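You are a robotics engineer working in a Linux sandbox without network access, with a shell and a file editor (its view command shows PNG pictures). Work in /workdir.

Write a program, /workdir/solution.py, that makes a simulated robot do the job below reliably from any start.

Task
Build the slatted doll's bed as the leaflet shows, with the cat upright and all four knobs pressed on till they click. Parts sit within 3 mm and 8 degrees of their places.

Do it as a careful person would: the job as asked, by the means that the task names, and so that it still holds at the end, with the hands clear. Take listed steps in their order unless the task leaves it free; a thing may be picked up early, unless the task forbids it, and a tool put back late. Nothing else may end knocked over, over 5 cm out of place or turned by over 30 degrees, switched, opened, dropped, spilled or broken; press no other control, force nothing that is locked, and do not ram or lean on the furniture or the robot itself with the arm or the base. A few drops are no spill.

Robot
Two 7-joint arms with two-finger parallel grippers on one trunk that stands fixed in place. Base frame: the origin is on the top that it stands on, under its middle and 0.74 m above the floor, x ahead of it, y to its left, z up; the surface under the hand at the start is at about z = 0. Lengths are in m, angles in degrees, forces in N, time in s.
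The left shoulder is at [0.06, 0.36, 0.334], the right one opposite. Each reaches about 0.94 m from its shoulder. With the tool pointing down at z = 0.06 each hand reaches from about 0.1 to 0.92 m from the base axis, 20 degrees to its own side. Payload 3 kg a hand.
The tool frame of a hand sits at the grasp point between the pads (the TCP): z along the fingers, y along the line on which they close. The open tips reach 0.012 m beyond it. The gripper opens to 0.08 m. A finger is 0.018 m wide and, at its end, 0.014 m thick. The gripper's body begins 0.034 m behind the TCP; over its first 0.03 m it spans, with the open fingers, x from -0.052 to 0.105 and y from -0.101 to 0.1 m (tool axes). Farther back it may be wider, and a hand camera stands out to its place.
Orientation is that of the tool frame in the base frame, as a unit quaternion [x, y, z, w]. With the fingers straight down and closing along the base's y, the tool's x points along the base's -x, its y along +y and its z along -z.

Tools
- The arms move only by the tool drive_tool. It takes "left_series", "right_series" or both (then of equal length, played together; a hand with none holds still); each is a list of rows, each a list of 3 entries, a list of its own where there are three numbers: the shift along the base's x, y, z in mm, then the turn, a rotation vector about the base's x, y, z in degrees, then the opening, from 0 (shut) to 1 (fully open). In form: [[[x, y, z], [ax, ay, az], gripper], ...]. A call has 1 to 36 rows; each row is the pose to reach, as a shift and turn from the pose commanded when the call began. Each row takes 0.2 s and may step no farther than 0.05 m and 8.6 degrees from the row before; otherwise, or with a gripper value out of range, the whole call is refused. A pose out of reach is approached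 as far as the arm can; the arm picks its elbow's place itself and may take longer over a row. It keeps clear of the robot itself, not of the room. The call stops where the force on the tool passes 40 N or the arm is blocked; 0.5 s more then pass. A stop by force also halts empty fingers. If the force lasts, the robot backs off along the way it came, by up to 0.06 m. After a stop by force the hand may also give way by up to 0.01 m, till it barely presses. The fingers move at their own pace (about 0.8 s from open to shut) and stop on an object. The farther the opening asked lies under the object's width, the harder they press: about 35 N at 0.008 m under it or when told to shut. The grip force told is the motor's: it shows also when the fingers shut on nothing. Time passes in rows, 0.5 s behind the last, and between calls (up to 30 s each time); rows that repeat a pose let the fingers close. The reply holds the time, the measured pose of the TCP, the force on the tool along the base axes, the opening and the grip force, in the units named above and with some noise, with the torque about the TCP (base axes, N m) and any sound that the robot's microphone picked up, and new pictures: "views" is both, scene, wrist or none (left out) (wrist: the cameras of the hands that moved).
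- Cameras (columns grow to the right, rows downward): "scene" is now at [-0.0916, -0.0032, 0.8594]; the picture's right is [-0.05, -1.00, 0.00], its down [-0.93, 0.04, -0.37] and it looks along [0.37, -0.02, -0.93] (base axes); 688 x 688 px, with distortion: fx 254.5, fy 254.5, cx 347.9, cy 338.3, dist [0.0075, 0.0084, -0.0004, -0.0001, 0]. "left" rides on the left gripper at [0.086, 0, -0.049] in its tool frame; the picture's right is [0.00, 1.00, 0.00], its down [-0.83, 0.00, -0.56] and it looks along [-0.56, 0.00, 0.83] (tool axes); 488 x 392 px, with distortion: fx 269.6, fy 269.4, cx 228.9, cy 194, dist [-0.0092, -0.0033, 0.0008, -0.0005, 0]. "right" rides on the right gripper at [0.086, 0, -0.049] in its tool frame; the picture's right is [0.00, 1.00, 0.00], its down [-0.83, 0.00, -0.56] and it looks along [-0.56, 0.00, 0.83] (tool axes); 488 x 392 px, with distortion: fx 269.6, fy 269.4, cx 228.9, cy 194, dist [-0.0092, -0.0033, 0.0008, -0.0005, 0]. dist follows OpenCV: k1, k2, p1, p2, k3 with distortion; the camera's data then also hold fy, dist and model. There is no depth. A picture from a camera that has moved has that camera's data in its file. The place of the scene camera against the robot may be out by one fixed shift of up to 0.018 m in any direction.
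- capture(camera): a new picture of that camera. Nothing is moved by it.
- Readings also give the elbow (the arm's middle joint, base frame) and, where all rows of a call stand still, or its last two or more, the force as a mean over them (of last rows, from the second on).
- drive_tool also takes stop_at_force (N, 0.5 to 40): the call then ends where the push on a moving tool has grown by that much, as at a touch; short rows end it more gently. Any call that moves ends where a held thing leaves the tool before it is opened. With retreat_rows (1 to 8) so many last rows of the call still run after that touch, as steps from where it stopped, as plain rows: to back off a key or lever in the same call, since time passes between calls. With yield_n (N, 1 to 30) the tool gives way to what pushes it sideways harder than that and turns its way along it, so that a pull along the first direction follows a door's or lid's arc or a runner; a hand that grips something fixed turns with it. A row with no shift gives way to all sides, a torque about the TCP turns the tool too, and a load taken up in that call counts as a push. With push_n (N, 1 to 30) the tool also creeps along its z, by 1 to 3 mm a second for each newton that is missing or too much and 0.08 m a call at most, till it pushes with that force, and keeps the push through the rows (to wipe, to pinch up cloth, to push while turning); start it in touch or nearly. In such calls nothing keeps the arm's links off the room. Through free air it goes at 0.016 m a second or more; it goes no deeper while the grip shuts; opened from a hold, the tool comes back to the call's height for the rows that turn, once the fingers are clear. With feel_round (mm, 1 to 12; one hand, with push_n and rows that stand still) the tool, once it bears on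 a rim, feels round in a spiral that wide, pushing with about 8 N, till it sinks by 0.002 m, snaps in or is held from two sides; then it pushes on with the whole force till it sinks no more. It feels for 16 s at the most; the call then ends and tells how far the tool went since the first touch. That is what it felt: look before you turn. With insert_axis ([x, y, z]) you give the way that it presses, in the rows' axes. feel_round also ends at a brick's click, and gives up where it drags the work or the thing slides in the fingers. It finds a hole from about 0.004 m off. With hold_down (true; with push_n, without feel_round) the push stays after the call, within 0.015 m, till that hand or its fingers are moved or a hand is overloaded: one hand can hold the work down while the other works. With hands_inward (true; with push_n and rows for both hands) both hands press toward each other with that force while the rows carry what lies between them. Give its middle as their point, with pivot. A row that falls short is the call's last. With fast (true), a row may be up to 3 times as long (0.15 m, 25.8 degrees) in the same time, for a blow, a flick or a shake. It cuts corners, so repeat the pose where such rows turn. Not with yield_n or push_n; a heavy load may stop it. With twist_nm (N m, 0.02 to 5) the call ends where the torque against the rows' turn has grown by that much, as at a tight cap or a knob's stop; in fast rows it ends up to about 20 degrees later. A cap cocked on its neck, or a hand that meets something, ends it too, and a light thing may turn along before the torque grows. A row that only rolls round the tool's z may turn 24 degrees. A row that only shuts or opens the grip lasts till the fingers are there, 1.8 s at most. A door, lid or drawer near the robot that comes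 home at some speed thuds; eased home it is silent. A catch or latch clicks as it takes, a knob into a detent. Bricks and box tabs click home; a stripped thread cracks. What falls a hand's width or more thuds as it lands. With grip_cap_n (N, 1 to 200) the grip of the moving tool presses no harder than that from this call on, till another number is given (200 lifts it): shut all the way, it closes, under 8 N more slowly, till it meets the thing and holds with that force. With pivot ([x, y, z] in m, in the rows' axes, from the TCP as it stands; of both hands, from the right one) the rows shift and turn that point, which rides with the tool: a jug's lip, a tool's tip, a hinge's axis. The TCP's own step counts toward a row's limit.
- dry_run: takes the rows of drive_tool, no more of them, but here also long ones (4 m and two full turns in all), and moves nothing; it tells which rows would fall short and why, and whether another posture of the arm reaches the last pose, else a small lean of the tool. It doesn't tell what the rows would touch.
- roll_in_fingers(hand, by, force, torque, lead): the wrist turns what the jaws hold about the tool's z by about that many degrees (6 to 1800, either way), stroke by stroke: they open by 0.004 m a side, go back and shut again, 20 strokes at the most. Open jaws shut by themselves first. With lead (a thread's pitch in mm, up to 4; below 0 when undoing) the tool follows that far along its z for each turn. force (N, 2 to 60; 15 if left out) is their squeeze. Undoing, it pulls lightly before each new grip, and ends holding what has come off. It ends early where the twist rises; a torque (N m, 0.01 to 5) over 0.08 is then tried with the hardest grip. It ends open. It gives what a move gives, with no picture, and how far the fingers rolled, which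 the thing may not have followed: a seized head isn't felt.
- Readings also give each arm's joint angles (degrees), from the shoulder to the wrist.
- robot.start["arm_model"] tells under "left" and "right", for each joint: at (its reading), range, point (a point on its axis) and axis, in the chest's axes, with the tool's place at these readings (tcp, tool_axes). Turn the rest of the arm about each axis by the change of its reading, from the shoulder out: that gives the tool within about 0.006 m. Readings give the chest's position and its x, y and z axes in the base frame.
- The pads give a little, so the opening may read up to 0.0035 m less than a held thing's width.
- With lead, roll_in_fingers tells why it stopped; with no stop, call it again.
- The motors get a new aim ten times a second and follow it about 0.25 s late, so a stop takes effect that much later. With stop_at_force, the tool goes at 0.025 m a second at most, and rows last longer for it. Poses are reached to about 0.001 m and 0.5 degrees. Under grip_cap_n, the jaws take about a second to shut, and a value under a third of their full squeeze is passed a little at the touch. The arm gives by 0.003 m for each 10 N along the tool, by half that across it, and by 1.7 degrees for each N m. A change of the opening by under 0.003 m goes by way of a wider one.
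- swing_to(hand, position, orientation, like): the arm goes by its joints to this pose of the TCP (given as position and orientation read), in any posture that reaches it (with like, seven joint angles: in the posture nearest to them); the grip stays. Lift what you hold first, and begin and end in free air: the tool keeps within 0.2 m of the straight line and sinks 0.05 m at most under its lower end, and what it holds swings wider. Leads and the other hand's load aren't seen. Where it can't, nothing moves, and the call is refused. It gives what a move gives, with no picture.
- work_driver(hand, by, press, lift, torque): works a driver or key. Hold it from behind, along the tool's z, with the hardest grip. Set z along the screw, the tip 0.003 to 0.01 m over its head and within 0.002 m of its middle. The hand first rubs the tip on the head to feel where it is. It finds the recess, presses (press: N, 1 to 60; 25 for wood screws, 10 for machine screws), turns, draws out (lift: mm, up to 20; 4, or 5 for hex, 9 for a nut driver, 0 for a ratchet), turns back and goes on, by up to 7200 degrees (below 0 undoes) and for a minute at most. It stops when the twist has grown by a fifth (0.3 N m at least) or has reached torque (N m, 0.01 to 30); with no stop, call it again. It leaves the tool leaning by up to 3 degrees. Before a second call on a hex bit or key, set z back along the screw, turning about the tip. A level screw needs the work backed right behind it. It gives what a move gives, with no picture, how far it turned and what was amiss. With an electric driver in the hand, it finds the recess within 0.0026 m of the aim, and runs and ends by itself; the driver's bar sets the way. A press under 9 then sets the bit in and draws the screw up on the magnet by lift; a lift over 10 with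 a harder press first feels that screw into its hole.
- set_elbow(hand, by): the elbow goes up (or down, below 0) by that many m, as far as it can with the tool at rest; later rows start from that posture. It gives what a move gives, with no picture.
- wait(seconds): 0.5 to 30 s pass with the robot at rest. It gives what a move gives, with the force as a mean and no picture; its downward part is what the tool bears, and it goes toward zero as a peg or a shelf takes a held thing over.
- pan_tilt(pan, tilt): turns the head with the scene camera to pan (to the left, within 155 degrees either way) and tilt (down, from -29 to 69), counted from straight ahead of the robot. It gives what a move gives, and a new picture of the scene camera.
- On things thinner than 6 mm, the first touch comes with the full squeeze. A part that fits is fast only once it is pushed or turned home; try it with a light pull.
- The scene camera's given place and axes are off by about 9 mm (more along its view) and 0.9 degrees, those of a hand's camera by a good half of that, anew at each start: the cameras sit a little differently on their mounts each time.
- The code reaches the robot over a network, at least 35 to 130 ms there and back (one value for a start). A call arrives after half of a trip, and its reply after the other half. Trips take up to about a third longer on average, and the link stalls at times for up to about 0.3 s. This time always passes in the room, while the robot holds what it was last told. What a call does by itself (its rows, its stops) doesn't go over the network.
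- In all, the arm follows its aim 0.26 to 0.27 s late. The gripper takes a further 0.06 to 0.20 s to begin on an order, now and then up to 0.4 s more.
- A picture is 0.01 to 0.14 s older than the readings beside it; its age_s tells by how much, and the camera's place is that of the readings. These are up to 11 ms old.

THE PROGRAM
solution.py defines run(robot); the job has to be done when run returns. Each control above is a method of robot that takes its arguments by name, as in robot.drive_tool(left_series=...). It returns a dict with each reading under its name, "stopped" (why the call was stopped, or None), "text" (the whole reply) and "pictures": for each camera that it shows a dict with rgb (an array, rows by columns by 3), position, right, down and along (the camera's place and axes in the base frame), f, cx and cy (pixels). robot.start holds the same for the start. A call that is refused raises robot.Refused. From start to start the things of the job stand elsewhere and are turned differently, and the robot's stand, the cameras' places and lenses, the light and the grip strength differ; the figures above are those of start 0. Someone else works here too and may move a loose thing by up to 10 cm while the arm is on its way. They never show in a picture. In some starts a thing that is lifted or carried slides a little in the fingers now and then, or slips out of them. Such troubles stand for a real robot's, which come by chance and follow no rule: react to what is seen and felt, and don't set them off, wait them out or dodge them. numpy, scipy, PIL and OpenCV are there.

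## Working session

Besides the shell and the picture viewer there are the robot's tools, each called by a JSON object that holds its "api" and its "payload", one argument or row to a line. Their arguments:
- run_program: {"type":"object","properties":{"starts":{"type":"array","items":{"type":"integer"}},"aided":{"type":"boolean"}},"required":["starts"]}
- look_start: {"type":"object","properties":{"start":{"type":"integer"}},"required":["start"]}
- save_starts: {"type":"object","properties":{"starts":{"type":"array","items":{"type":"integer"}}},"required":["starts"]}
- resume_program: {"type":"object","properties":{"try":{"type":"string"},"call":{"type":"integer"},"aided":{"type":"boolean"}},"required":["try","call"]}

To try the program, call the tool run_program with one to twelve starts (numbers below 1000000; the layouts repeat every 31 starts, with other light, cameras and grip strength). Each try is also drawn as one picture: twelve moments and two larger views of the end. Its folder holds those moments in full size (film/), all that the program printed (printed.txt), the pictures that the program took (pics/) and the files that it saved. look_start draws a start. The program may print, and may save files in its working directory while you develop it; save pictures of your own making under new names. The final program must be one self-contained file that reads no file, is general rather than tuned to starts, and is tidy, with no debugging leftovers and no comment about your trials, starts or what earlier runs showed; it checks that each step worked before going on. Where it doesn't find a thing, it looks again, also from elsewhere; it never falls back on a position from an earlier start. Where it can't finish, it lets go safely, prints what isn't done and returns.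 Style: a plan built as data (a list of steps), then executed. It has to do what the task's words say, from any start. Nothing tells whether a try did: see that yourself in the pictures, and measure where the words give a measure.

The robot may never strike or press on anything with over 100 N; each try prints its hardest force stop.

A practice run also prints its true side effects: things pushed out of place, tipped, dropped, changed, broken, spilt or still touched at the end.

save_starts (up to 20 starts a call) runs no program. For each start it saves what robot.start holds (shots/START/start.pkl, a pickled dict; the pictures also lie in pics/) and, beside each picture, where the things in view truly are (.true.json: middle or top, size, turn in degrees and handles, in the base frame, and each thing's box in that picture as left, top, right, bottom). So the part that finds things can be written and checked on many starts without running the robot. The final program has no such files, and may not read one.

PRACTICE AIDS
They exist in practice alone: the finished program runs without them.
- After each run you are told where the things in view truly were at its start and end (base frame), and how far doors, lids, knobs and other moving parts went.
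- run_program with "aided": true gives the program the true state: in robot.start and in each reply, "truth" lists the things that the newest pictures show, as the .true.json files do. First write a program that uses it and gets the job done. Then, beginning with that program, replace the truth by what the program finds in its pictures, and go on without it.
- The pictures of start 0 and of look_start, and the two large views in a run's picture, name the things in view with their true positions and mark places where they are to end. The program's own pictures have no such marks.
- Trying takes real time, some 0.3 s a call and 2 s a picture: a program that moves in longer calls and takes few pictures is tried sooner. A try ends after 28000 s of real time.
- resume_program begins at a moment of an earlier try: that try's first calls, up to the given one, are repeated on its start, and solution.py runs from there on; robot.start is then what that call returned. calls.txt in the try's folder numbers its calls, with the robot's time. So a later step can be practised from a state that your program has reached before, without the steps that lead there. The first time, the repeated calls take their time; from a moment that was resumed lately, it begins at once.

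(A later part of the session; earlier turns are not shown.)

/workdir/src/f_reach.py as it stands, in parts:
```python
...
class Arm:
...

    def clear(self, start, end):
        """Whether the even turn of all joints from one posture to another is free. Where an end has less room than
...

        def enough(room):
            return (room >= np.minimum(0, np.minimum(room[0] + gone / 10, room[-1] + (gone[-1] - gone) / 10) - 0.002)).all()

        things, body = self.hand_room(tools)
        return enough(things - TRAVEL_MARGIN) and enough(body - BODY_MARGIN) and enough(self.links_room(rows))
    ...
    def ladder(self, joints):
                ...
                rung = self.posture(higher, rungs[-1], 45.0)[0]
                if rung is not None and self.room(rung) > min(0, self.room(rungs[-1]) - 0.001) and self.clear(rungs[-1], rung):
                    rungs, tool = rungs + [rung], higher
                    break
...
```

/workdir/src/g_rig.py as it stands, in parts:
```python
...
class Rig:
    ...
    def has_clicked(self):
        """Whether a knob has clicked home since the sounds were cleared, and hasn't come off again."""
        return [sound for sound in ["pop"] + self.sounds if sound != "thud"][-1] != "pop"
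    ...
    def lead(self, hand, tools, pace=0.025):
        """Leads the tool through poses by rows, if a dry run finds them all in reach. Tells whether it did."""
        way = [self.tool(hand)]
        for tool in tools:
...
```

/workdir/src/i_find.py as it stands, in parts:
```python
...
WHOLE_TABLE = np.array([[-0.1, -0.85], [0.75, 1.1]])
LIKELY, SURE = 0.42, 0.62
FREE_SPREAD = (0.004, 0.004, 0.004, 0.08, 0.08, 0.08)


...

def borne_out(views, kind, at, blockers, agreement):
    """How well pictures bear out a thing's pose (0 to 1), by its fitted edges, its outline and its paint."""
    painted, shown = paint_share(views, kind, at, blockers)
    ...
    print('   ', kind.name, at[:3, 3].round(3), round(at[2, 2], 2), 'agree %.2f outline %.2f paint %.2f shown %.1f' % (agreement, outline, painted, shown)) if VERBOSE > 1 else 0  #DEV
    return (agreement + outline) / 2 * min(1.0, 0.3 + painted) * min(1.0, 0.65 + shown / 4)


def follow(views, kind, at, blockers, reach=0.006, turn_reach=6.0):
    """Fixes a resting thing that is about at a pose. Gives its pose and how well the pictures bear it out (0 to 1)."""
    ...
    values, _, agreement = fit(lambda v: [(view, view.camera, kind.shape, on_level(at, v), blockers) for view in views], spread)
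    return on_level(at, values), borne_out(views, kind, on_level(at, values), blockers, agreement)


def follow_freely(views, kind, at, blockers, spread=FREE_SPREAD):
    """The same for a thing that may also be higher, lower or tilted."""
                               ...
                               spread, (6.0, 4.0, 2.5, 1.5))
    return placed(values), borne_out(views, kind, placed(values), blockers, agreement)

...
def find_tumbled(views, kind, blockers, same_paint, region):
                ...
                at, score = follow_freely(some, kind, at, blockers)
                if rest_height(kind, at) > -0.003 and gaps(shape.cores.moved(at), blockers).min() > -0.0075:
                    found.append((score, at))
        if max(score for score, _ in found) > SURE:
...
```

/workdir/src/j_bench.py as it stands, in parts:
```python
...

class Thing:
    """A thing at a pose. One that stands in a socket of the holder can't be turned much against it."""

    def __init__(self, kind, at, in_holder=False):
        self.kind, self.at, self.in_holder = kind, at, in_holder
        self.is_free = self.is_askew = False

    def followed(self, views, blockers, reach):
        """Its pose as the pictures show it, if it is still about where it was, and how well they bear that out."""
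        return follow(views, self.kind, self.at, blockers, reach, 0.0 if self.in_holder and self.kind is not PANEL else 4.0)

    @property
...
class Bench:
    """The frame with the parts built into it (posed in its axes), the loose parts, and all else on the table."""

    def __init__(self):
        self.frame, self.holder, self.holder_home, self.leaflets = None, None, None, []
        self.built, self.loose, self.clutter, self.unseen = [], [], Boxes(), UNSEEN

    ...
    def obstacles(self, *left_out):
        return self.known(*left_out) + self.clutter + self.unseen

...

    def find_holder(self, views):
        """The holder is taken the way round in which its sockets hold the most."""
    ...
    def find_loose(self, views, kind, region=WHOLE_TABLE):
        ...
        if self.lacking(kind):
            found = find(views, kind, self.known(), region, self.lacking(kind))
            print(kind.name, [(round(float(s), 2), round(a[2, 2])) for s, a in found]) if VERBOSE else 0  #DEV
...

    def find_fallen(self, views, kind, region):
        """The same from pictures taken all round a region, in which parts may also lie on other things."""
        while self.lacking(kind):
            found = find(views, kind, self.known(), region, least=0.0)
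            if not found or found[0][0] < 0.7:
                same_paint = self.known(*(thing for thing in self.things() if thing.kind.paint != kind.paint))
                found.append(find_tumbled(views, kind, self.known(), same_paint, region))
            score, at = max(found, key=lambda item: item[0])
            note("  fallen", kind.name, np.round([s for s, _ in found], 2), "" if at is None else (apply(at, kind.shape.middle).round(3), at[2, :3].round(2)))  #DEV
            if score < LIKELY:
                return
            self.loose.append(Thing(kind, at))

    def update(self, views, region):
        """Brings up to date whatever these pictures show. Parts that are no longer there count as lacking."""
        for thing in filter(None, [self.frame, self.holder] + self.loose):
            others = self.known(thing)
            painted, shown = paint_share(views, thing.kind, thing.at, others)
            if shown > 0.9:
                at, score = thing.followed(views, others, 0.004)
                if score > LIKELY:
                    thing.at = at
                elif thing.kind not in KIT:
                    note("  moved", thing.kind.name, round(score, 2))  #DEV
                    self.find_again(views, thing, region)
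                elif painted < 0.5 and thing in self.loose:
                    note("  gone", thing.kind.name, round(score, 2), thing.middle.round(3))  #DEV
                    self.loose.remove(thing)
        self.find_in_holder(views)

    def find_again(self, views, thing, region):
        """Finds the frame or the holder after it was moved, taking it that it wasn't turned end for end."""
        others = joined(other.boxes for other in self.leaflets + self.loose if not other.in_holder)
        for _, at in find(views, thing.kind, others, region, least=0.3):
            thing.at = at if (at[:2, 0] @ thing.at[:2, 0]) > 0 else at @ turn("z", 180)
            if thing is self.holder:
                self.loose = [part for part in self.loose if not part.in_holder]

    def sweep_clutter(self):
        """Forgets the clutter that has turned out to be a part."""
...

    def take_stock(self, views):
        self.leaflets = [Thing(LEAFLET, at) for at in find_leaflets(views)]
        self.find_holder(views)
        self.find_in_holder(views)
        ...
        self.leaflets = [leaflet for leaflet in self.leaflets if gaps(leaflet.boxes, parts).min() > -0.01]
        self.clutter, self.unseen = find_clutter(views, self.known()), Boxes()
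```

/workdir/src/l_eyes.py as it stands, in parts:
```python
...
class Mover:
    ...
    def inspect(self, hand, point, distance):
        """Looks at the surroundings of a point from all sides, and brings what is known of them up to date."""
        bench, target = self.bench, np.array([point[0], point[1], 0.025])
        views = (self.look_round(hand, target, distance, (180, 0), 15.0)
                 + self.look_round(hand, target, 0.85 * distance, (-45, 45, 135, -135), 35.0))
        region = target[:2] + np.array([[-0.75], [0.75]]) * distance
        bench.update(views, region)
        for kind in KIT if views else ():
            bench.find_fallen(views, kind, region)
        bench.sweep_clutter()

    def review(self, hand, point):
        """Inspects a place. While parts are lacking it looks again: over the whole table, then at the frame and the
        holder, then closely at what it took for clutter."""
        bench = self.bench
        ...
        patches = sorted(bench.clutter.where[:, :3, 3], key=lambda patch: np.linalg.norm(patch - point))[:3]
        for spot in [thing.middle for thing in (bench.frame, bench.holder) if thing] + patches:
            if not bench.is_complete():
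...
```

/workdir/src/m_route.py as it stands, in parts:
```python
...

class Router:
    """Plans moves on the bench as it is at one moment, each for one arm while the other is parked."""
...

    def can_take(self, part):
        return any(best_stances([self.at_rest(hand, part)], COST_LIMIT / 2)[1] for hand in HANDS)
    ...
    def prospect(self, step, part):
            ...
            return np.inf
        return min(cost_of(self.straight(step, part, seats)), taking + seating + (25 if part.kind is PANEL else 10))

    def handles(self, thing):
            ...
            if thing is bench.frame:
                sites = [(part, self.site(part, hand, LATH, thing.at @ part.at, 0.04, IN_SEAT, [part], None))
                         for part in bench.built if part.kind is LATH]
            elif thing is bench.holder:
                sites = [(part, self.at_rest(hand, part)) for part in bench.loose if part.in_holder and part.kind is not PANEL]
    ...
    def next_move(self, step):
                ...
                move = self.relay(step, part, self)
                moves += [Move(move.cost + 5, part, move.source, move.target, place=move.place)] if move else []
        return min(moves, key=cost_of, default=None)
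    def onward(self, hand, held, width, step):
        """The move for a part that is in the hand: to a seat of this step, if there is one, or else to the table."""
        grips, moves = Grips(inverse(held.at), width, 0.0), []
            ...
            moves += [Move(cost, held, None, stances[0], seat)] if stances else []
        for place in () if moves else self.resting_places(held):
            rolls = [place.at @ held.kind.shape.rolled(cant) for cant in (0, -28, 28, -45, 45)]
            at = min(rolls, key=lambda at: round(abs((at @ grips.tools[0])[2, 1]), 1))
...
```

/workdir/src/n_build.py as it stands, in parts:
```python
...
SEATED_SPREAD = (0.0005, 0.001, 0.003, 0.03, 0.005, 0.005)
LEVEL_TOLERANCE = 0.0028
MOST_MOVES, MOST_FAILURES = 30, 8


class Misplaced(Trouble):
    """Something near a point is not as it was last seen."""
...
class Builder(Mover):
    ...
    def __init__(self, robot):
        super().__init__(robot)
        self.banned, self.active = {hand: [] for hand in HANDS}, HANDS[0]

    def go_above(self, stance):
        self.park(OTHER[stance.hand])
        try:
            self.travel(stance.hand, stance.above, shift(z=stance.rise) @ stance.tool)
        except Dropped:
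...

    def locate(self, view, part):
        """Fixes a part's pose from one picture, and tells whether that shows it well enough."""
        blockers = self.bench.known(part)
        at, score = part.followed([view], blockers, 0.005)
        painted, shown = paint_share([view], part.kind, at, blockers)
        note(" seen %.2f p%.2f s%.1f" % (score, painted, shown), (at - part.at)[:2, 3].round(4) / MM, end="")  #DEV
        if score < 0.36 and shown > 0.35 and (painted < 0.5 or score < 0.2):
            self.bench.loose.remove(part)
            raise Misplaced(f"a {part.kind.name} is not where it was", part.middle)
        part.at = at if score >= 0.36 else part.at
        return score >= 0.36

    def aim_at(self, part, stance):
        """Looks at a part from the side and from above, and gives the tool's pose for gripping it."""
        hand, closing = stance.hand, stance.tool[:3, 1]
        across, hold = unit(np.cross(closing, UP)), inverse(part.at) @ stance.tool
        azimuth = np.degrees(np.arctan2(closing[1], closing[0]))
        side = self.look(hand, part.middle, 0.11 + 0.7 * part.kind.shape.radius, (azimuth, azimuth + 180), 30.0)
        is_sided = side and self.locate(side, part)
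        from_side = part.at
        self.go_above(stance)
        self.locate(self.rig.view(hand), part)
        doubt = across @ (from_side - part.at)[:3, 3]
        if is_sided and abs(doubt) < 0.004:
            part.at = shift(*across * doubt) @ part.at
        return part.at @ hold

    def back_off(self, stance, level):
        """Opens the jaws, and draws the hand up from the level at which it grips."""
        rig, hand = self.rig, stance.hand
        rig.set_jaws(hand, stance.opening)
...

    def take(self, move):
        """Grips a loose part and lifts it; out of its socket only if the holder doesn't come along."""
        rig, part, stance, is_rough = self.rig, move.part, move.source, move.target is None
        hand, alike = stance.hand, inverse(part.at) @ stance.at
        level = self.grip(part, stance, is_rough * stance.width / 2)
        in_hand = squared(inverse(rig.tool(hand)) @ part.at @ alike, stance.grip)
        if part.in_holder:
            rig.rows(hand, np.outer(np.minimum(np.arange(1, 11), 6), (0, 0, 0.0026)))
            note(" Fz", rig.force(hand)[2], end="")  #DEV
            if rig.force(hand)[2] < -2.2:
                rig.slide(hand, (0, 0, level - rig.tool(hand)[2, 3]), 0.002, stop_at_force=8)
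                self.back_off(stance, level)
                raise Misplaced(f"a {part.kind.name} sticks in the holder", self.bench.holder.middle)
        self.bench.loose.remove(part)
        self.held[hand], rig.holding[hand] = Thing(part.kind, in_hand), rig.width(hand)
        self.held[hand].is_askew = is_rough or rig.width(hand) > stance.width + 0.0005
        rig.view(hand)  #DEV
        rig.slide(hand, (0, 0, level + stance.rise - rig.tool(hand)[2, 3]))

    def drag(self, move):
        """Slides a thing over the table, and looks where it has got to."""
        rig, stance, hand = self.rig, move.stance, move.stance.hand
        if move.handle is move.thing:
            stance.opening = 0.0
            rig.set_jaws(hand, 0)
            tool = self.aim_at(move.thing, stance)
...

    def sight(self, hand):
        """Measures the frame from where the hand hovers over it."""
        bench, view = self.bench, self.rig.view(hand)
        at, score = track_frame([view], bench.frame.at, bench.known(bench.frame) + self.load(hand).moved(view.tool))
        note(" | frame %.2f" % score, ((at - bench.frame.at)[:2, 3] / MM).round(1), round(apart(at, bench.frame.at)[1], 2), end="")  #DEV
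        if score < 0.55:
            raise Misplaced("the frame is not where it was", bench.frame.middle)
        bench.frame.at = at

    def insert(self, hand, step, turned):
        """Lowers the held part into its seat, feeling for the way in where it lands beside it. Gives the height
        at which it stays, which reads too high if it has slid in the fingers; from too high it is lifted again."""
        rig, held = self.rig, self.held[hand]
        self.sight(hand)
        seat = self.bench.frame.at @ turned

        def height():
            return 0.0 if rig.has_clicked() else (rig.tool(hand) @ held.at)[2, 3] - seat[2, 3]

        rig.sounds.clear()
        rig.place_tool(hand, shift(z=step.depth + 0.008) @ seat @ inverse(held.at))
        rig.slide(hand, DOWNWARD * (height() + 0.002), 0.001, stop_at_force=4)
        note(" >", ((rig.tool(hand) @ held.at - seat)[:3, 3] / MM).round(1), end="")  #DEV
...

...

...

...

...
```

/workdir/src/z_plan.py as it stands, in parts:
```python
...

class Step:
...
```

```bash
cd /workdir && python - <<'EOF'
def edit(p,*pairs):
    s=open(p).read()
    for a,b in pairs:
        if isinstance(a,tuple):
            i=s.index(a[0]); j=s.index(a[1],i); s=s[:i]+b+s[j:]
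        else:
            assert s.count(a)==1,(p,a,s.count(a)); s=s.replace(a,b)
    open(p,'w').write(s)
open('tmp/ed.py','w').write('''def edit(p,*pairs):
    p='/workdir/src/'+p; s=open(p).read()
    for a,b in pairs:
        if isinstance(a,tuple):
            i=s.index(a[0]); j=s.index(a[1],i) if a[1] else len(s); s=s[:i]+b+s[j:]
        else:
            assert s.count(a)==1,(p,a,s.count(a)); s=s.replace(a,b)
    open(p,'w').write(s)
''')
edit('src/i_find.py',
 ('''def borne_out(views, kind, at, blockers, agreement):
    """How well pictures bear out a thing's pose (0 to 1), by its fitted edges, its outline and its paint."""''',
  '''def borne_out(views, kind, at, blockers, agreement, trust):
    """How well pictures bear out a thing's pose (0 to 1), by its fitted edges, its outline and its paint. Glare and
    shade hide the paint, so for a thing that is expected there, a greater share (trust) is granted without it."""'''),
 ("min(1.0, 0.3 + painted)","min(1.0, trust + painted)"),
 ("def follow(views, kind, at, blockers, reach=0.006, turn_reach=6.0):","def follow(views, kind, at, blockers, reach, turn_reach, trust=UNEXPECTED):"),
 ("on_level(at, values), blockers, agreement)","on_level(at, values), blockers, agreement, trust)"),
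 ("def follow_freely(views, kind, at, blockers, spread=FREE_SPREAD):","def follow_freely(views, kind, at, blockers, spread=FREE_SPREAD, trust=UNEXPECTED):"),
 ("placed(values), blockers, agreement)","placed(values), blockers, agreement, trust)"),
 ("LIKELY, SURE = 0.42, 0.62\n","LIKELY, SURE = 0.42, 0.62\nUNEXPECTED, EXPECTED = 0.3, 0.55\n"),
 ("""                if rest_height(kind, at) > -0.003 and gaps(shape.cores.moved(at), blockers).min() > -0.0075:
""","""                height, gap = rest_height(kind, at), gaps(shape.cores.moved(at), blockers).min()
                if height > -0.003 and gap > -0.0075 and min(height, gap) < 0.006:
"""))
edit('src/f_reach.py',
 ("def clear(self, start, end):","def clear(self, start, end, growth=0.1):"),
 ("room[0] + gone / 10, room[-1] + (gone[-1] - gone) / 10)","room[0] + growth * gone, room[-1] + growth * (gone[-1] - gone))"),
 ("""        def enough(room):
            return (room >= np.minimum(0, np.minimum(room[0] + growth * gone, room[-1] + growth * (gone[-1] - gone)) - 0.002)).all()
""","""        def enough(room):
            least = np.minimum(room[0] + growth * gone, room[-1] + growth * (gone[-1] - gone))
            return (room >= np.minimum(0, least - 0.002)).all()
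"""),
 ("""                if rung is not None and self.room(rung) > min(0, self.room(rungs[-1]) - 0.001) and self.clear(rungs[-1], rung):
""","""                if (rung is not None and self.room(rung) > min(0, self.room(rungs[-1]) - 0.001)
                        and self.clear(rungs[-1], rung, 0.0)):
"""))
edit('src/j_bench.py',
 ("self.is_free = self.is_askew = False","self.is_free, self.is_askew, self.origin = False, False, None"),
 ("""        return follow(views, self.kind, self.at, blockers, reach, 0.0 if self.in_holder and self.kind is not PANEL else 4.0)
""","""        can_turn = self.kind is PANEL or not self.in_holder
        return follow(views, self.kind, self.at, blockers, reach, 4.0 * can_turn, EXPECTED)
"""),
 ('''    """The frame with the parts built into it (posed in its axes), the loose parts, and all else on the table."""
''','''    """The frame with the parts built into it (posed in its axes), the loose parts, those that are missed, and all
    else on the table: clutter, which may yet turn out to be a part, and what is foreign to the job."""
'''),
 ("self.built, self.loose, self.clutter, self.unseen = [], [], Boxes(), UNSEEN","self.built, self.loose, self.missed, self.clutter, self.foreign = [], [], [], Boxes(), UNSEEN"),
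 ("self.clutter + self.unseen","self.clutter + self.foreign"),
 ("""    def find_holder(self""","""    def miss(self, part):
        self.loose.remove(part)
        self.missed.append(part)

    def find_holder(self"""),
 ("found = find(views, kind, self.known(), region, self.lacking(kind))","found = find(views, kind, self.known() + self.foreign, region, self.lacking(kind))"),
 (("    def find_fallen(self","    def find_again(self"),'''    def find_fallen(self, views, kind, region):
        """The same from pictures taken all round a region, in which parts may also lie on other things."""
        while self.lacking(kind):
            blockers = self.known() + self.foreign
            found = find(views, kind, blockers, region, least=0.0)
            found += [part.followed(views, blockers, 0.004)[::-1] for part in self.missed if part.kind is kind
                      and is_within(part.middle, region) and gaps(kind.shape.cores.moved(part.at), blockers).min() > -0.003]
            if all(score < 0.7 for score, _ in found):
                same_paint = self.known(*(thing for thing in self.things() if thing.kind.paint != kind.paint))
                found.append(find_tumbled(views, kind, blockers, same_paint, region))
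            score, at = max(found, key=lambda item: item[0])
            note("  fallen", kind.name, np.round([s for s, _ in found], 2), "" if at is None else (apply(at, kind.shape.middle).round(3), at[2, :3].round(2)))  #DEV
            if score < LIKELY:
                return
            self.loose.append(Thing(kind, at))

    def update(self, views, region):
        """Brings up to date what these pictures show of a region. Parts that are no longer there are missed."""
        for thing in filter(None, [self.frame, self.holder] + self.loose):
            others = self.known(*self.riders(thing)[:1])
            painted, shown = paint_share(views, thing.kind, thing.at, others)
            if shown < 1.5 or not is_within(thing.middle, region):
                continue
            at, score = thing.followed(views, others, 0.004)
            if score > LIKELY:
                change = at @ inverse(thing.at)
                for rider in self.riders(thing) if thing is self.holder else [thing]:
                    rider.at = change @ rider.at
            elif thing.kind not in KIT:
                note("  moved", thing.kind.name, round(score, 2))  #DEV
                self.find_again(views, thing, region)
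            elif score < 0.3 and painted < 0.5 and thing in self.loose:
                note("  gone", thing.kind.name, round(score, 2), thing.middle.round(3))  #DEV
                self.miss(thing)
        self.find_in_holder(views)

'''),
 ("others = self.known(*self.riders(thing)[:1])","others = self.known(thing)"),
 (('    def sweep_clutter(self','    def take_stock'),'''    def sort_clutter(self):
        """Forgets the clutter that has turned out to be a part. Once all parts are known, the rest is foreign."""
        self.clutter = self.clutter[gaps(self.clutter, joined(part.boxes for part in self.loose)) > 0]
        if self.is_complete():
            self.clutter, self.foreign, self.missed = Boxes(), self.foreign + self.clutter, []

'''),
 ("""        self.leaflets = [Thing(LEAFLET, at) for at in find_leaflets(views)]
""","""        self.leaflets, self.foreign = [Thing(LEAFLET, at) for at in find_leaflets(views)], Boxes()
"""),
 ("""        self.clutter, self.unseen = find_clutter(views, self.known()), Boxes()
""","""        self.clutter = find_clutter(views, self.known())
        self.sort_clutter()
"""),
 ("class Thing:",'''def is_within(point, region):
    return bool(((region[0] < point[:2]) & (point[:2] < region[1])).all())


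class Thing:'''),
 ('''    """A thing at a pose. One that stands in a socket of the holder can't be turned much against it."""''',
  '''    """A thing at a pose. One that stands in a socket of the holder can't be turned much against it. A loose part
    is free once it is known not to get shut in. A held one has an origin, and is askew if it sits badly in the hand."""'''))
edit('src/l_eyes.py',
 ("region = target[:2] + np.array([[-0.75], [0.75]]) * distance","region = np.clip(target[:2] + np.array([[-0.75], [0.75]]) * distance, *WHOLE_TABLE)"),
 ("""            bench.find_fallen(views, kind, region)
        bench.sweep_clutter()""","""            bench.find_fallen(views, kind, region)
        bench.sort_clutter()"""),
 ("            bench.sweep_clutter()\n","            bench.sort_clutter()\n"),
 ("""then at the frame and the
        holder, then closely at what it took for clutter.""","""then closely where parts
        were missed, at the frame and the holder, and at what it took for clutter."""),
 ("for spot in [thing.middle for thing in (bench.frame, bench.holder) if thing] + patches:","for spot in [thing.middle for thing in bench.missed[-2:] + [bench.frame, bench.holder] if thing] + patches:"),
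 ("target = self.bench, np.array([point[0], point[1], 0.025])","target = self.bench, np.append(np.clip(point[:2], *WHOLE_TABLE), 0.025)"))
edit('src/m_route.py',
 ("""    def can_take(self, part):""",'''    def at_built(self, hand, part):
        return self.site(part, hand, part.kind, self.bench.frame.at @ part.at, 0.04, IN_SEAT, [part], None)

    def hold_on(self, part):
        """The best stance for a grip on a part that is built in, or None."""
        found = [best_stances([self.at_built(hand, part)], COST_LIMIT) for hand in HANDS]
        stances = min(found, key=lambda item: item[0])[1]
        return stances and stances[0]

    def can_take(self, part):'''),
 ("""                sites = [(part, self.site(part, hand, LATH, thing.at @ part.at, 0.04, IN_SEAT, [part], None))
                         for part in bench.built if part.kind is LATH]
""","""                sites = [(part, self.at_built(hand, part)) for part in bench.built if part.kind is LATH]
"""),
 ("taking + seating + (25 if part.kind is PANEL else 10))","taking + seating + 5 + relay_cost(part))"),
 ("Move(move.cost + 5, part,","Move(move.cost + relay_cost(part), part,"),
 ("class Router:",'''def relay_cost(part):
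    """What it counts against a way that the part is put down on it. The panel hardly stands on its edge."""
    return 25.0 if part.kind is PANEL else 5.0


class Router:'''),
 ('''to a seat of this step, if there is one, or else to the table."""''','''to a seat of this step, if there is one, or else back into the
        holder or to the table."""'''),
 ("""        for place in () if moves else self.resting_places(held):
""","""        if not moves and held.origin.in_holder and (held.kind is PANEL or not held.is_askew):
            cost, stances = best_stances([self.at_rest(hand, held.origin, grips=grips)], COST_LIMIT)
            moves += [Move(cost, held, None, stances[0], place=held.origin)] if stances else []
        for place in () if moves else self.resting_places(held):
"""))
edit('src/g_rig.py',
 ('''since the sounds were cleared, and hasn't come off again."""''','''since the sounds were cleared, and no knob has popped off after that."""'''))
EOF
sed -i 's/B.unseen=Boxes()/B.foreign=Boxes()/' tmp/*.py; sed -i 's/clutter=(B.clutter.where, B.clutter.half)/clutter=((B.clutter+B.foreign).where, (B.clutter+B.foreign).half)/' tmp/r1.py tmp/r2.py; grep -n "follow(" src/*.py | cut -c1-160; grep -h "CHECK" runs/029_start{3102,3107,3118,6208,27}/log.txt | awk 'length<45' | cut -c1-60 | tail -12; grep -n "14.3\] feel 17" runs/029_start6208/log.txt | cut -c1-420; grep -n '!' runs/029_start{3102,3107,3118,6208,27}/log.txt | cut -c1-200
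```

```text
src/i_find.py:96:def follow(views, kind, at, blockers, reach, turn_reach, trust=UNEXPECTED):
src/i_find.py:139:                at, score = follow(views, kind, guess, blockers, 0.006, min(45.0, np.degrees(0.014 / lever)))
src/j_bench.py:24:        return follow(views, self.kind, self.at, blockers, reach, 4.0 * can_turn, EXPECTED)
src/j_bench.py:95:            at, score = follow(views, HOLDER, at, self.known() + content, 0.012, 5.0)
 CHECK frame 0.90 | 0.56 [0.3 0.6 0.9] 1.1
 CHECK frame 0.90 | 0.84 [0.3 0.3 0.9] 1.4
 CHECK frame 0.79 | 0.58 [0.4 0.2 0.9] 1.3
 CHECK frame 0.79 | 0.72 [0.4 0.2 0.6] 0.7
 CHECK frame 0.84 | 0.69 [0.4 0.4 0.3] 0.4
 CHECK frame 0.85 | 0.50 [0.2 0.1 1. ] 1.2
 CHECK frame 0.92 | 0.58 [0.4 0.5 0.4] 0.6
 CHECK frame 0.90 | 0.79 [0.4 0.7 0.1] 0.3
13:slat [-117.  -14.] l 422 c4.4 seen 0.66 p0.69 s0.9 [-0.7 -0. ] seen 0.77 p0.91 s0.9 [ 4.2 -0.1] w-0.6  Fz -0.5 | frame 0.95 [-0.4 -0.2] 0.05 > [-0.7 -0.3 15.3] feel 17 [-1.8 -0.6 14.3] feel 17 [ 2.2  1.5 12.9]  | frame 0.95 [-0.3 -0.6] 0.0 > [-0.3  0.5 13.2] feel 17 [ 1.  -1.4 12.6] feel 17 [ 5.  -2.1 12. ] 
runs/029_start3102/log.txt:8: ! Dropped('right') 260.1 [ 0.366 -0.146  0.131]
runs/029_start3102/log.txt:12: ! Misplaced('a lath is not where it was') 304.2 [ 0.367 -0.35   0.057]
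runs/029_start3102/log.txt:36: ! Dropped('right') 845.1 [ 0.537 -0.37   0.056]
runs/029_start3107/log.txt:17: ! Trouble('there is no free way for the right arm') 580.1 [0.348 0.37  0.145]
runs/029_start3118/log.txt:8: ! Misplaced('a lath is not where it was') 250.0 [ 0.185 -0.165  0.147]
runs/029_start3118/log.txt:33: ! Trouble('there is no free way for the left arm') 794.8 [0.255 0.395 0.111]
runs/029_start3118/log.txt:36: ! Trouble('there is no free way for the left arm') 794.8 [0.255 0.395 0.111]
runs/029_start6208/log.txt:14: ! Trouble('a slat would not go in') 527.7 [0.294 0.272 0.169]
runs/029_start6208/log.txt:31: ! Trouble('there is no free way for the left arm') 891.3 [0.234 0.435 0.11 ]
runs/029_start6208/log.txt:34: ! Trouble('there is no free way for the left arm') 891.3 [0.234 0.435 0.11 ]
runs/029_start6208/log.txt:50: ! Misplaced('the hand did not get down to a flat knob (stopped in row 3 (left hand): the arm was blocked (forearm on something outside); the commanded pose is now the me
runs/029_start27/log.txt:5: ! Dropped('right') 184.2 [0.199 0.219 0.429]
runs/029_start27/log.txt:12: ! Misplaced('a lath is not where it was') 386.6 [0.355 0.027 0.091]
runs/029_start27/log.txt:36: ! Trouble('there is no free way for the left arm') 1053.5 [0.262 0.646 0.103]
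```

```bash
cd /workdir && python - <<'EOF'
import sys; sys.path.insert(0,'tmp')
from ed import edit
edit('n_build.py',
 ("""        self.banned, self.active = {hand: [] for hand in HANDS}, HANDS[0]
""","""        self.banned, self.active = {hand: [] for hand in HANDS}, HANDS[0]
        self.alarms, self.to_press = [], []

    def router(self):
        return Router(self.bench, self.banned)
"""),
 (("    def locate(self","    def back_off(self"),'''    def locate(self, view, part):
        """Fixes a part's pose from one picture, and tells whether that shows it well enough. Where the part was
        missed once and found again, a poor picture raises no second alarm."""
        blockers = self.bench.known(part)
        at, score = part.followed([view], blockers, 0.005)
        painted, shown = paint_share([view], part.kind, at, blockers)
        note(" seen %.2f p%.2f s%.1f" % (score, painted, shown), (at - part.at)[:2, 3].round(4) / MM, end="")  #DEV
        is_new = all(np.linalg.norm(part.middle - spot) > 0.004 for spot in self.alarms)
        if score < 0.33 and shown > 0.35 and (painted < 0.5 or score < 0.2) and is_new:
            self.alarms.append(part.middle)
            self.bench.miss(part)
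            raise Misplaced(f"a {part.kind.name} is not where it was", part.middle)
        part.at = at if score > 0.36 else part.at
        return score > 0.36

    def aim_at(self, part, stance):
        """Looks at a part from the side and from above, and gives the tool's pose for gripping it."""
        hand, closing = stance.hand, stance.tool[:3, 1]
        across, hold = unit(np.cross(closing, UP)), inverse(part.at) @ stance.tool
        azimuth = np.degrees(np.arctan2(closing[1], closing[0]))
        side = self.look(hand, part.middle, 0.11 + 0.7 * part.kind.shape.radius, (azimuth, azimuth + 180), 30.0)
        is_sided = side and self.locate(side, part)
        from_side = part.at
        self.go_above(stance)
        self.locate(self.rig.view(hand), part)
        if is_sided:
            part.at = shift(*across * (across @ (from_side - part.at)[:3, 3])) @ part.at
        return part.at @ hold

'''),
 (("    def take(self","    def drag(self"),'''    def take(self, move):
        """Grips a loose part and lifts it; out of its socket only if the holder doesn't come along."""
        rig, part, stance, is_rough = self.rig, move.part, move.source, move.target is None
        hand, alike = stance.hand, inverse(part.at) @ stance.at
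        level = self.grip(part, stance, is_rough * stance.width / 2)
        held = Thing(part.kind, squared(inverse(rig.tool(hand)) @ part.at @ alike, stance.grip))
        held.origin, held.is_askew = part, is_rough or rig.width(hand) > stance.width + 0.0005
        if part.in_holder:
            rig.rows(hand, np.outer(np.minimum(np.arange(1, 11), 6), (0, 0, 0.0026)))
            note(" Fz", rig.force(hand)[2], end="")  #DEV
            if rig.force(hand)[2] < -2.2:
                rig.slide(hand, (0, 0, level - rig.tool(hand)[2, 3]), 0.002, stop_at_force=8)
                self.back_off(stance, level)
                raise Misplaced(f"a {part.kind.name} sticks in the holder", self.bench.holder.middle)
        self.bench.loose.remove(part)
        self.held[hand], rig.holding[hand] = held, rig.width(hand)
        self.plainness = self.shows_in_hand(hand, rig.view(hand))
        rig.slide(hand, (0, 0, level + stance.rise - rig.tool(hand)[2, 3]))

    def shows_in_hand(self, hand, view):
        """How plainly the hand's own camera shows its part where it should be."""
        held = self.held[hand]
        return follow_freely([view], held.kind, view.tool @ held.at, Boxes(), IN_HAND_SPREAD, 1.0)[1]

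'''),
 (("    def sight(self","    def let_go(self"),'''    def sight(self, hand):
        """Measures the frame from where the hand hovers over it, and gives the picture."""
        bench, view = self.bench, self.rig.view(hand)
        at, score = track_frame([view], bench.frame.at, bench.known(bench.frame) + self.load(hand).moved(view.tool))
        note(" | frame %.2f" % score, ((at - bench.frame.at)[:2, 3] / MM).round(1), round(apart(at, bench.frame.at)[1], 2), end="")  #DEV
        if score < 0.55:
            raise Misplaced("the frame is not where it was", bench.frame.middle)
        bench.frame.at = at
        return view

    def press(self, hand, forces):
        """Presses down, ever harder, till a knob clicks."""
        for force in forces:
            if not self.rig.has_clicked():
                self.rig.slide(hand, DOWNWARD * 0.008, 0.001, stop_at_force=force)
                note(" press", force, (self.rig.tool(hand)[:3, 3] / MM).round(1), end="")  #DEV

    def lower(self, hand, goal, joint):
        """Lowers the held part into a joint, feeling for the way in where it lands beside it. Gives the height at
        which it stays, which reads too high if it has slid in the fingers; or None, having lifted it again."""
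        rig, held = self.rig, self.held[hand]

        def height():
            return 0.0 if rig.has_clicked() else (rig.tool(hand) @ held.at)[2, 3] - goal[2, 3]

        self.heed_pops()
        rig.place_tool(hand, shift(z=joint.depth + 0.008) @ goal @ inverse(held.at))
        rig.slide(hand, DOWNWARD * (height() + 0.003), 0.001, stop_at_force=4)
        note(" >", ((rig.tool(hand) @ held.at - goal)[:3, 3] / MM).round(1), end="")  #DEV
        for reach, limit in ((3, joint.sure), (5, joint.safe)):
            if height() > limit:
                t = rig.reading["t"]  #DEV
                rig.rows(hand, np.zeros((3, 3)), push_n=4, feel_round=reach, insert_axis=DOWNWARD.tolist())
                note(" feel", round(rig.reading["t"] - t), ((rig.tool(hand) @ held.at - goal)[:3, 3] / MM).round(1), end="")  #DEV
        if joint.clicks and height() < joint.safe:
            self.press(hand, (8, 14))
        note("", rig.sounds or "", end="")  #DEV
        left = height()
        if -0.002 < left < joint.safe:
            return left
        rig.slide(hand, (0, 0, max(joint.depth + HOVER - left, HOVER)), 0.004)
        return None

    def insert(self, hand, step, turned):
        """Lowers the held part into its seat, in two tries at the most, and gives the height at which it stays. A lath
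        that has swung round in the fingers would feel as if it were in, so the picture has to show it in place."""
        for _ in range(2):
            view = self.sight(hand)
            note(" hand %.2f/%.2f" % (self.shows_in_hand(hand, view), self.plainness), end="")  #DEV
            if step.kind is LATH and self.shows_in_hand(hand, view) < min(0.3, 0.5 * self.plainness):
                break
            height = self.lower(hand, self.bench.frame.at @ turned, step.joint)
            if height is not None:
                return height
        self.held[hand].is_askew = True
        raise Trouble(f"a {step.kind.name} would not go in")

    def heed_pops(self):
        """A pop tells that some knob has come off its click: all that are on are then to be pressed again."""
        if "pop" in self.rig.sounds:
            self.to_press = [part for part in self.bench.built if part.kind in (BALL, CAP)]
        self.rig.sounds.clear()

    def press_anew(self, knob, stance, forces):
        """Grips a knob that sits on its dowel, and presses it. Tells whether it clicked."""
        self.active = stance.hand
        level = self.grip(knob, stance)
        self.press(stance.hand, forces)
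        self.back_off(stance, level)
        return self.rig.has_clicked()

'''),
 (("    def set_down(self","    def choose(self"),'''    def set_down(self, move):
        """Puts the held part back into the holder, or lowers it till it touches the table."""
        rig, stance, hand = self.rig, move.target, move.target.hand
        held = self.held[hand]
        self.go_above(stance)
        if not move.place.in_holder:
            rig.slide(hand, DOWNWARD * (stance.rise - 0.012), stop_at_force=8)
            rig.slide(hand, DOWNWARD * 0.018, 0.001, stop_at_force=3)
            note(" down", ((rig.tool(hand) @ held.at - stance.at)[:3, 3] / MM).round(1), end="")  #DEV
        elif self.lower(hand, stance.at, SOCKET) is None:
            held.origin.in_holder = False
            raise Trouble(f"a {held.kind.name} would not go back into the holder")
        self.let_go(stance, stance.at)
        self.bench.loose.append(move.place)
        if held.is_askew:
            self.review(hand, move.place.middle)

    def deliver(self, move, step):
        """Takes the held part to where a move ends. A knob that doesn't click counts as loose till it does."""
        bench, stance = self.bench, move.target
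        if move.seat is None:
            return self.set_down(move)
        turned = inverse(bench.frame.at) @ stance.at
        self.go_above(stance)
        self.insert(stance.hand, step, turned)
        self.let_go(stance, bench.frame.at @ turned)
        if step.joint.clicks and not self.rig.has_clicked():
            self.heed_pops()
            bench.loose.append(Thing(step.kind, stance.at))
            if not self.press_anew(bench.loose[-1], stance, (8, 14)):
                raise Trouble(f"a {step.kind.name} has not clicked on")
            bench.loose.pop()
        self.heed_pops()
        bench.built.append(Thing(step.kind, move.seat))
        if not step.joint.clicks:
            self.check(step)

'''),
 ("router, step, held = Router(self.bench, self.banned), steps[0]","router, step, held = self.router(), steps[0]"),
 ("Router(self.bench, self.banned).onward(hand","self.router().onward(hand"),
 ('''        move = self.choose(steps)
''','''        if self.to_press and not self.held[self.active]:
            stance = self.router().hold_on(self.to_press[0])
            if not stance:
                raise Trouble("no hand can press a knob again")
            note("\\nPRESS", stance.hand[0], round(self.rig.reading["t"]), end="")  #DEV
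            self.press_anew(self.to_press[0], stance, (8,))
            note("", self.rig.sounds, end="")  #DEV
            self.to_press.pop(0)
            return self.heed_pops()
        move = self.choose(steps)
'''),
 ("while self.bench.open_seats(steps[0]):","while self.bench.open_seats(steps[0]) or self.to_press:"),
 ("follow_freely(views, part.kind, start, blockers, spread) for start in","follow_freely(views, part.kind, start, blockers, spread, EXPECTED) for start in"),
 ("off > LEVEL_TOLERANCE + step.clicks * 0.002","off > LEVEL_TOLERANCE"),
 ("LEVEL_TOLERANCE = 0.0028\n","IN_HAND_SPREAD = (0.002, 0.002, 0.002, 0.03, 0.03, 0.03)\nLEVEL_TOLERANCE = 0.0028\n"),
 ("self.alarms, self.to_press = [], []","self.alarms, self.to_press, self.plainness = [], [], 0.0"),
 ("class Misplaced(Trouble):",'''class Joint:
    """How a part goes into its place, by heights above it (given in mm): at which it can first touch, under which it
    is safe to let go, and under which it surely is in."""

    def __init__(self, depth, safe, sure, clicks=False):
        self.depth, self.safe, self.sure, self.clicks = depth * MM, safe * MM, sure * MM, clicks


SOCKET = Joint(12, 7, 4)


class Misplaced(Trouble):'''),
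 ('''in two tries at the most, and gives the height at which it stays. A lath
        that has swung round in the fingers would feel as if it were in, so the picture has to show it in place."""''',
  '''in two tries at the most. A lath that has swung round in the
        fingers would feel as if it were in, so the picture has to show it in place."""'''),
 ("""            height = self.lower(hand, self.bench.frame.at @ turned, step.joint)
            if height is not None:
                return height
""","""            if self.lower(hand, self.bench.frame.at @ turned, step.joint):
                return
"""),
 ("""Gives the height at
        which it stays, which reads too high if it has slid in the fingers; or None, having lifted it again.""","""Tells whether it
        went in; if not, it is lifted again. Its height reads too high if it has slid in the fingers."""),
 ("""        left = height()
        if -0.002 < left < joint.safe:
            return left
        rig.slide(hand, (0, 0, max(joint.depth + HOVER - left, HOVER)), 0.004)
        return None
""","""        if -0.002 < height() < joint.safe:
            return True
        rig.slide(hand, (0, 0, max(joint.depth + HOVER - height(), HOVER)), 0.004)
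        return False
"""),
 ("elif self.lower(hand, stance.at, SOCKET) is None:","elif not self.lower(hand, stance.at, SOCKET):"))
edit('m_route.py',("step.depth + HOVER","step.joint.depth + HOVER"))
edit('z_plan.py',
 (("class Step:","def run(robot)"),'''class Step:
    """A step of the leaflet: parts of one kind, their seats in the frame's axes (given in mm), and how they go in."""

    def __init__(self, name, kind, xs, ys, z, joint):
        self.name, self.kind, self.joint = name, kind, joint
        self.seats = [shift(x * MM, y * MM, z * MM) for x in xs for y in ys]


HEAD, FOOT, MIDDLE, SIDES = [-POST_X], [POST_X], [0], [-POST_Y, POST_Y]
PLAN = [
    Step("lay the laths in the frame", LATH, LATH_XS, MIDDLE, 44, Joint(6, 12, 0.7)),
    Step("stand the tall posts at the head", TALL_POST, HEAD, SIDES, 35, Joint(15, 11, 6)),
    Step("stand the slats between them", SLAT, HEAD, SLAT_YS, 34, Joint(16, 11, 6)),
    Step("put the head rail on", HEAD_RAIL, HEAD, MIDDLE, 135, Joint(26, 14, 1)),
    Step("stand the short posts at the foot", SHORT_POST, FOOT, SIDES, 35, Joint(15, 11, 6)),
    Step("stand the cat panel between them", PANEL, FOOT, MIDDLE, 34, Joint(16, 11, 3)),
    Step("put the foot rail on", FOOT_RAIL, FOOT, MIDDLE, 95, Joint(26, 14, 1)),
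    Step("press the ball knobs on at the head", BALL, HEAD, SIDES, 151.2, Joint(10, 7.5, 6.5, clicks=True)),
    Step("press the flat knobs on at the foot", CAP, FOOT, SIDES, 111.2, Joint(10, 7.5, 6.5, clicks=True)),
]


'''),
 ("""    left = [step.name for step in PLAN if builder.bench.open_seats(step)]
""","""    left = [step.name for step in PLAN if builder.bench.open_seats(step)]
    left += ["press a knob on again"] * bool(builder.to_press)
"""))
EOF
./build.sh dev tmp/r1.py; cd tmp; sed -i 's/step.depth/step.joint.depth/' n1.py
cat > n3.py <<'EOF'
from n2 import *
IN=(0.002,0.002,0.002,.03,.03,.03)
for name in ('lath',):
    rows=[]
    for d in D:
        if d['name']==name:
            R=[follow_freely([v],K[name],v.tool@d['held'],Boxes(),IN,1.0)[1] for v in map(mk,d['views'])]; rows.append((round(R[1],2),round(R[0],2),d['s'],int(d['t'])))
    print(sorted(rows)[:9])
EOF
python n3.py; python tl.py 029 6208 560 580 | grep -v capture | cut -c1-220 | head -12
```

```text
2504 solution.py
[(0.06, 0.71, 21, 139), (0.17, 0.66, 3118, 327), (0.29, 0.65, 30, 199), (0.31, 0.78, 3112, 87), (0.57, 0.7, 3107, 169), (0.58, 0.68, 6219, 249), (0.59, 0.66, 3107, 84), (0.6, 0.67, 3118, 83), (0.61, 0.67, 6219, 207)]
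560 559 swing r 1117.9 [0.3179 0.0286 0.2202] [ 40  -4  16 142   2  42   8] w 0.0227 F [-0.6, 0.0, -0.2]  
561 560 swing r 1118.9 [0.3182 0.0287 0.1601] [ 40   4  17 144  -2  33  11] w 0.0227 F [1.1, 0.5, 0.4]  
563 562 swing r 1119.8 [0.3183 0.0292 0.1436] [ 40   6  16 144  -3  30  12] w 0.0227 F [-0.4, 0.5, -0.7]  
564 563 drive r 1124.8 [0.3182 0.0293 0.1249] [ 40   9  16 144  -5  28  13] w 0.0227 F [-0.4, -0.4, 0.2] stopped in row 22 (right hand) ['heard: snap']
565 564 drive r 1125.7 [0.3182 0.0293 0.1248] [ 40   9  16 144  -5  28  13] w 0.0398 F [-0.3, 1.1, 0.8]  
566 565 drive r 1127.3 [0.3172 0.0285 0.1617] [ 39   3  17 144  -2  33  11] w 0.0398 F [0.1, -0.6, 0.1]  
567 566 drive l 1129.2 [0.2654 0.6535 0.5154] [-53 -35  -2 125  -1  90 -44] w 0.0395 F [0.1, 0.2, -0.2]  
568 567 swing r 1132.0 [ 0.518  -0.3583  0.3409] [ -7 -16   7 134  -1  61 -17] w 0.0398 F [0.2, 0.6, -0.5]  
569 568 swing r 1134.2 [ 0.2657 -0.6531  0.5152] [-54 -35  -1 125   0  90 -44] w 0.0398 F [-0.8, -0.4, -0.2]  
570 569 swing l 1137.1 [0.4656 0.3412 0.1211] [   6    1   -4  157   -9   19 -130] w 0.0395 F [0.4, -0.4, -0.1]  
571 570 swing l 1138.2 [0.4657 0.3419 0.0612] [   1   13   -1  155  -17    9 -123] w 0.0395 F [0.0, -0.5, -0.4]  
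573 572 swing l 1142.1 [0.4805 0.3548 0.2367] [  2 -19  -2 160  -1  24   2] w 0.0395 F [0.4, -0.6, 0.3]  
```

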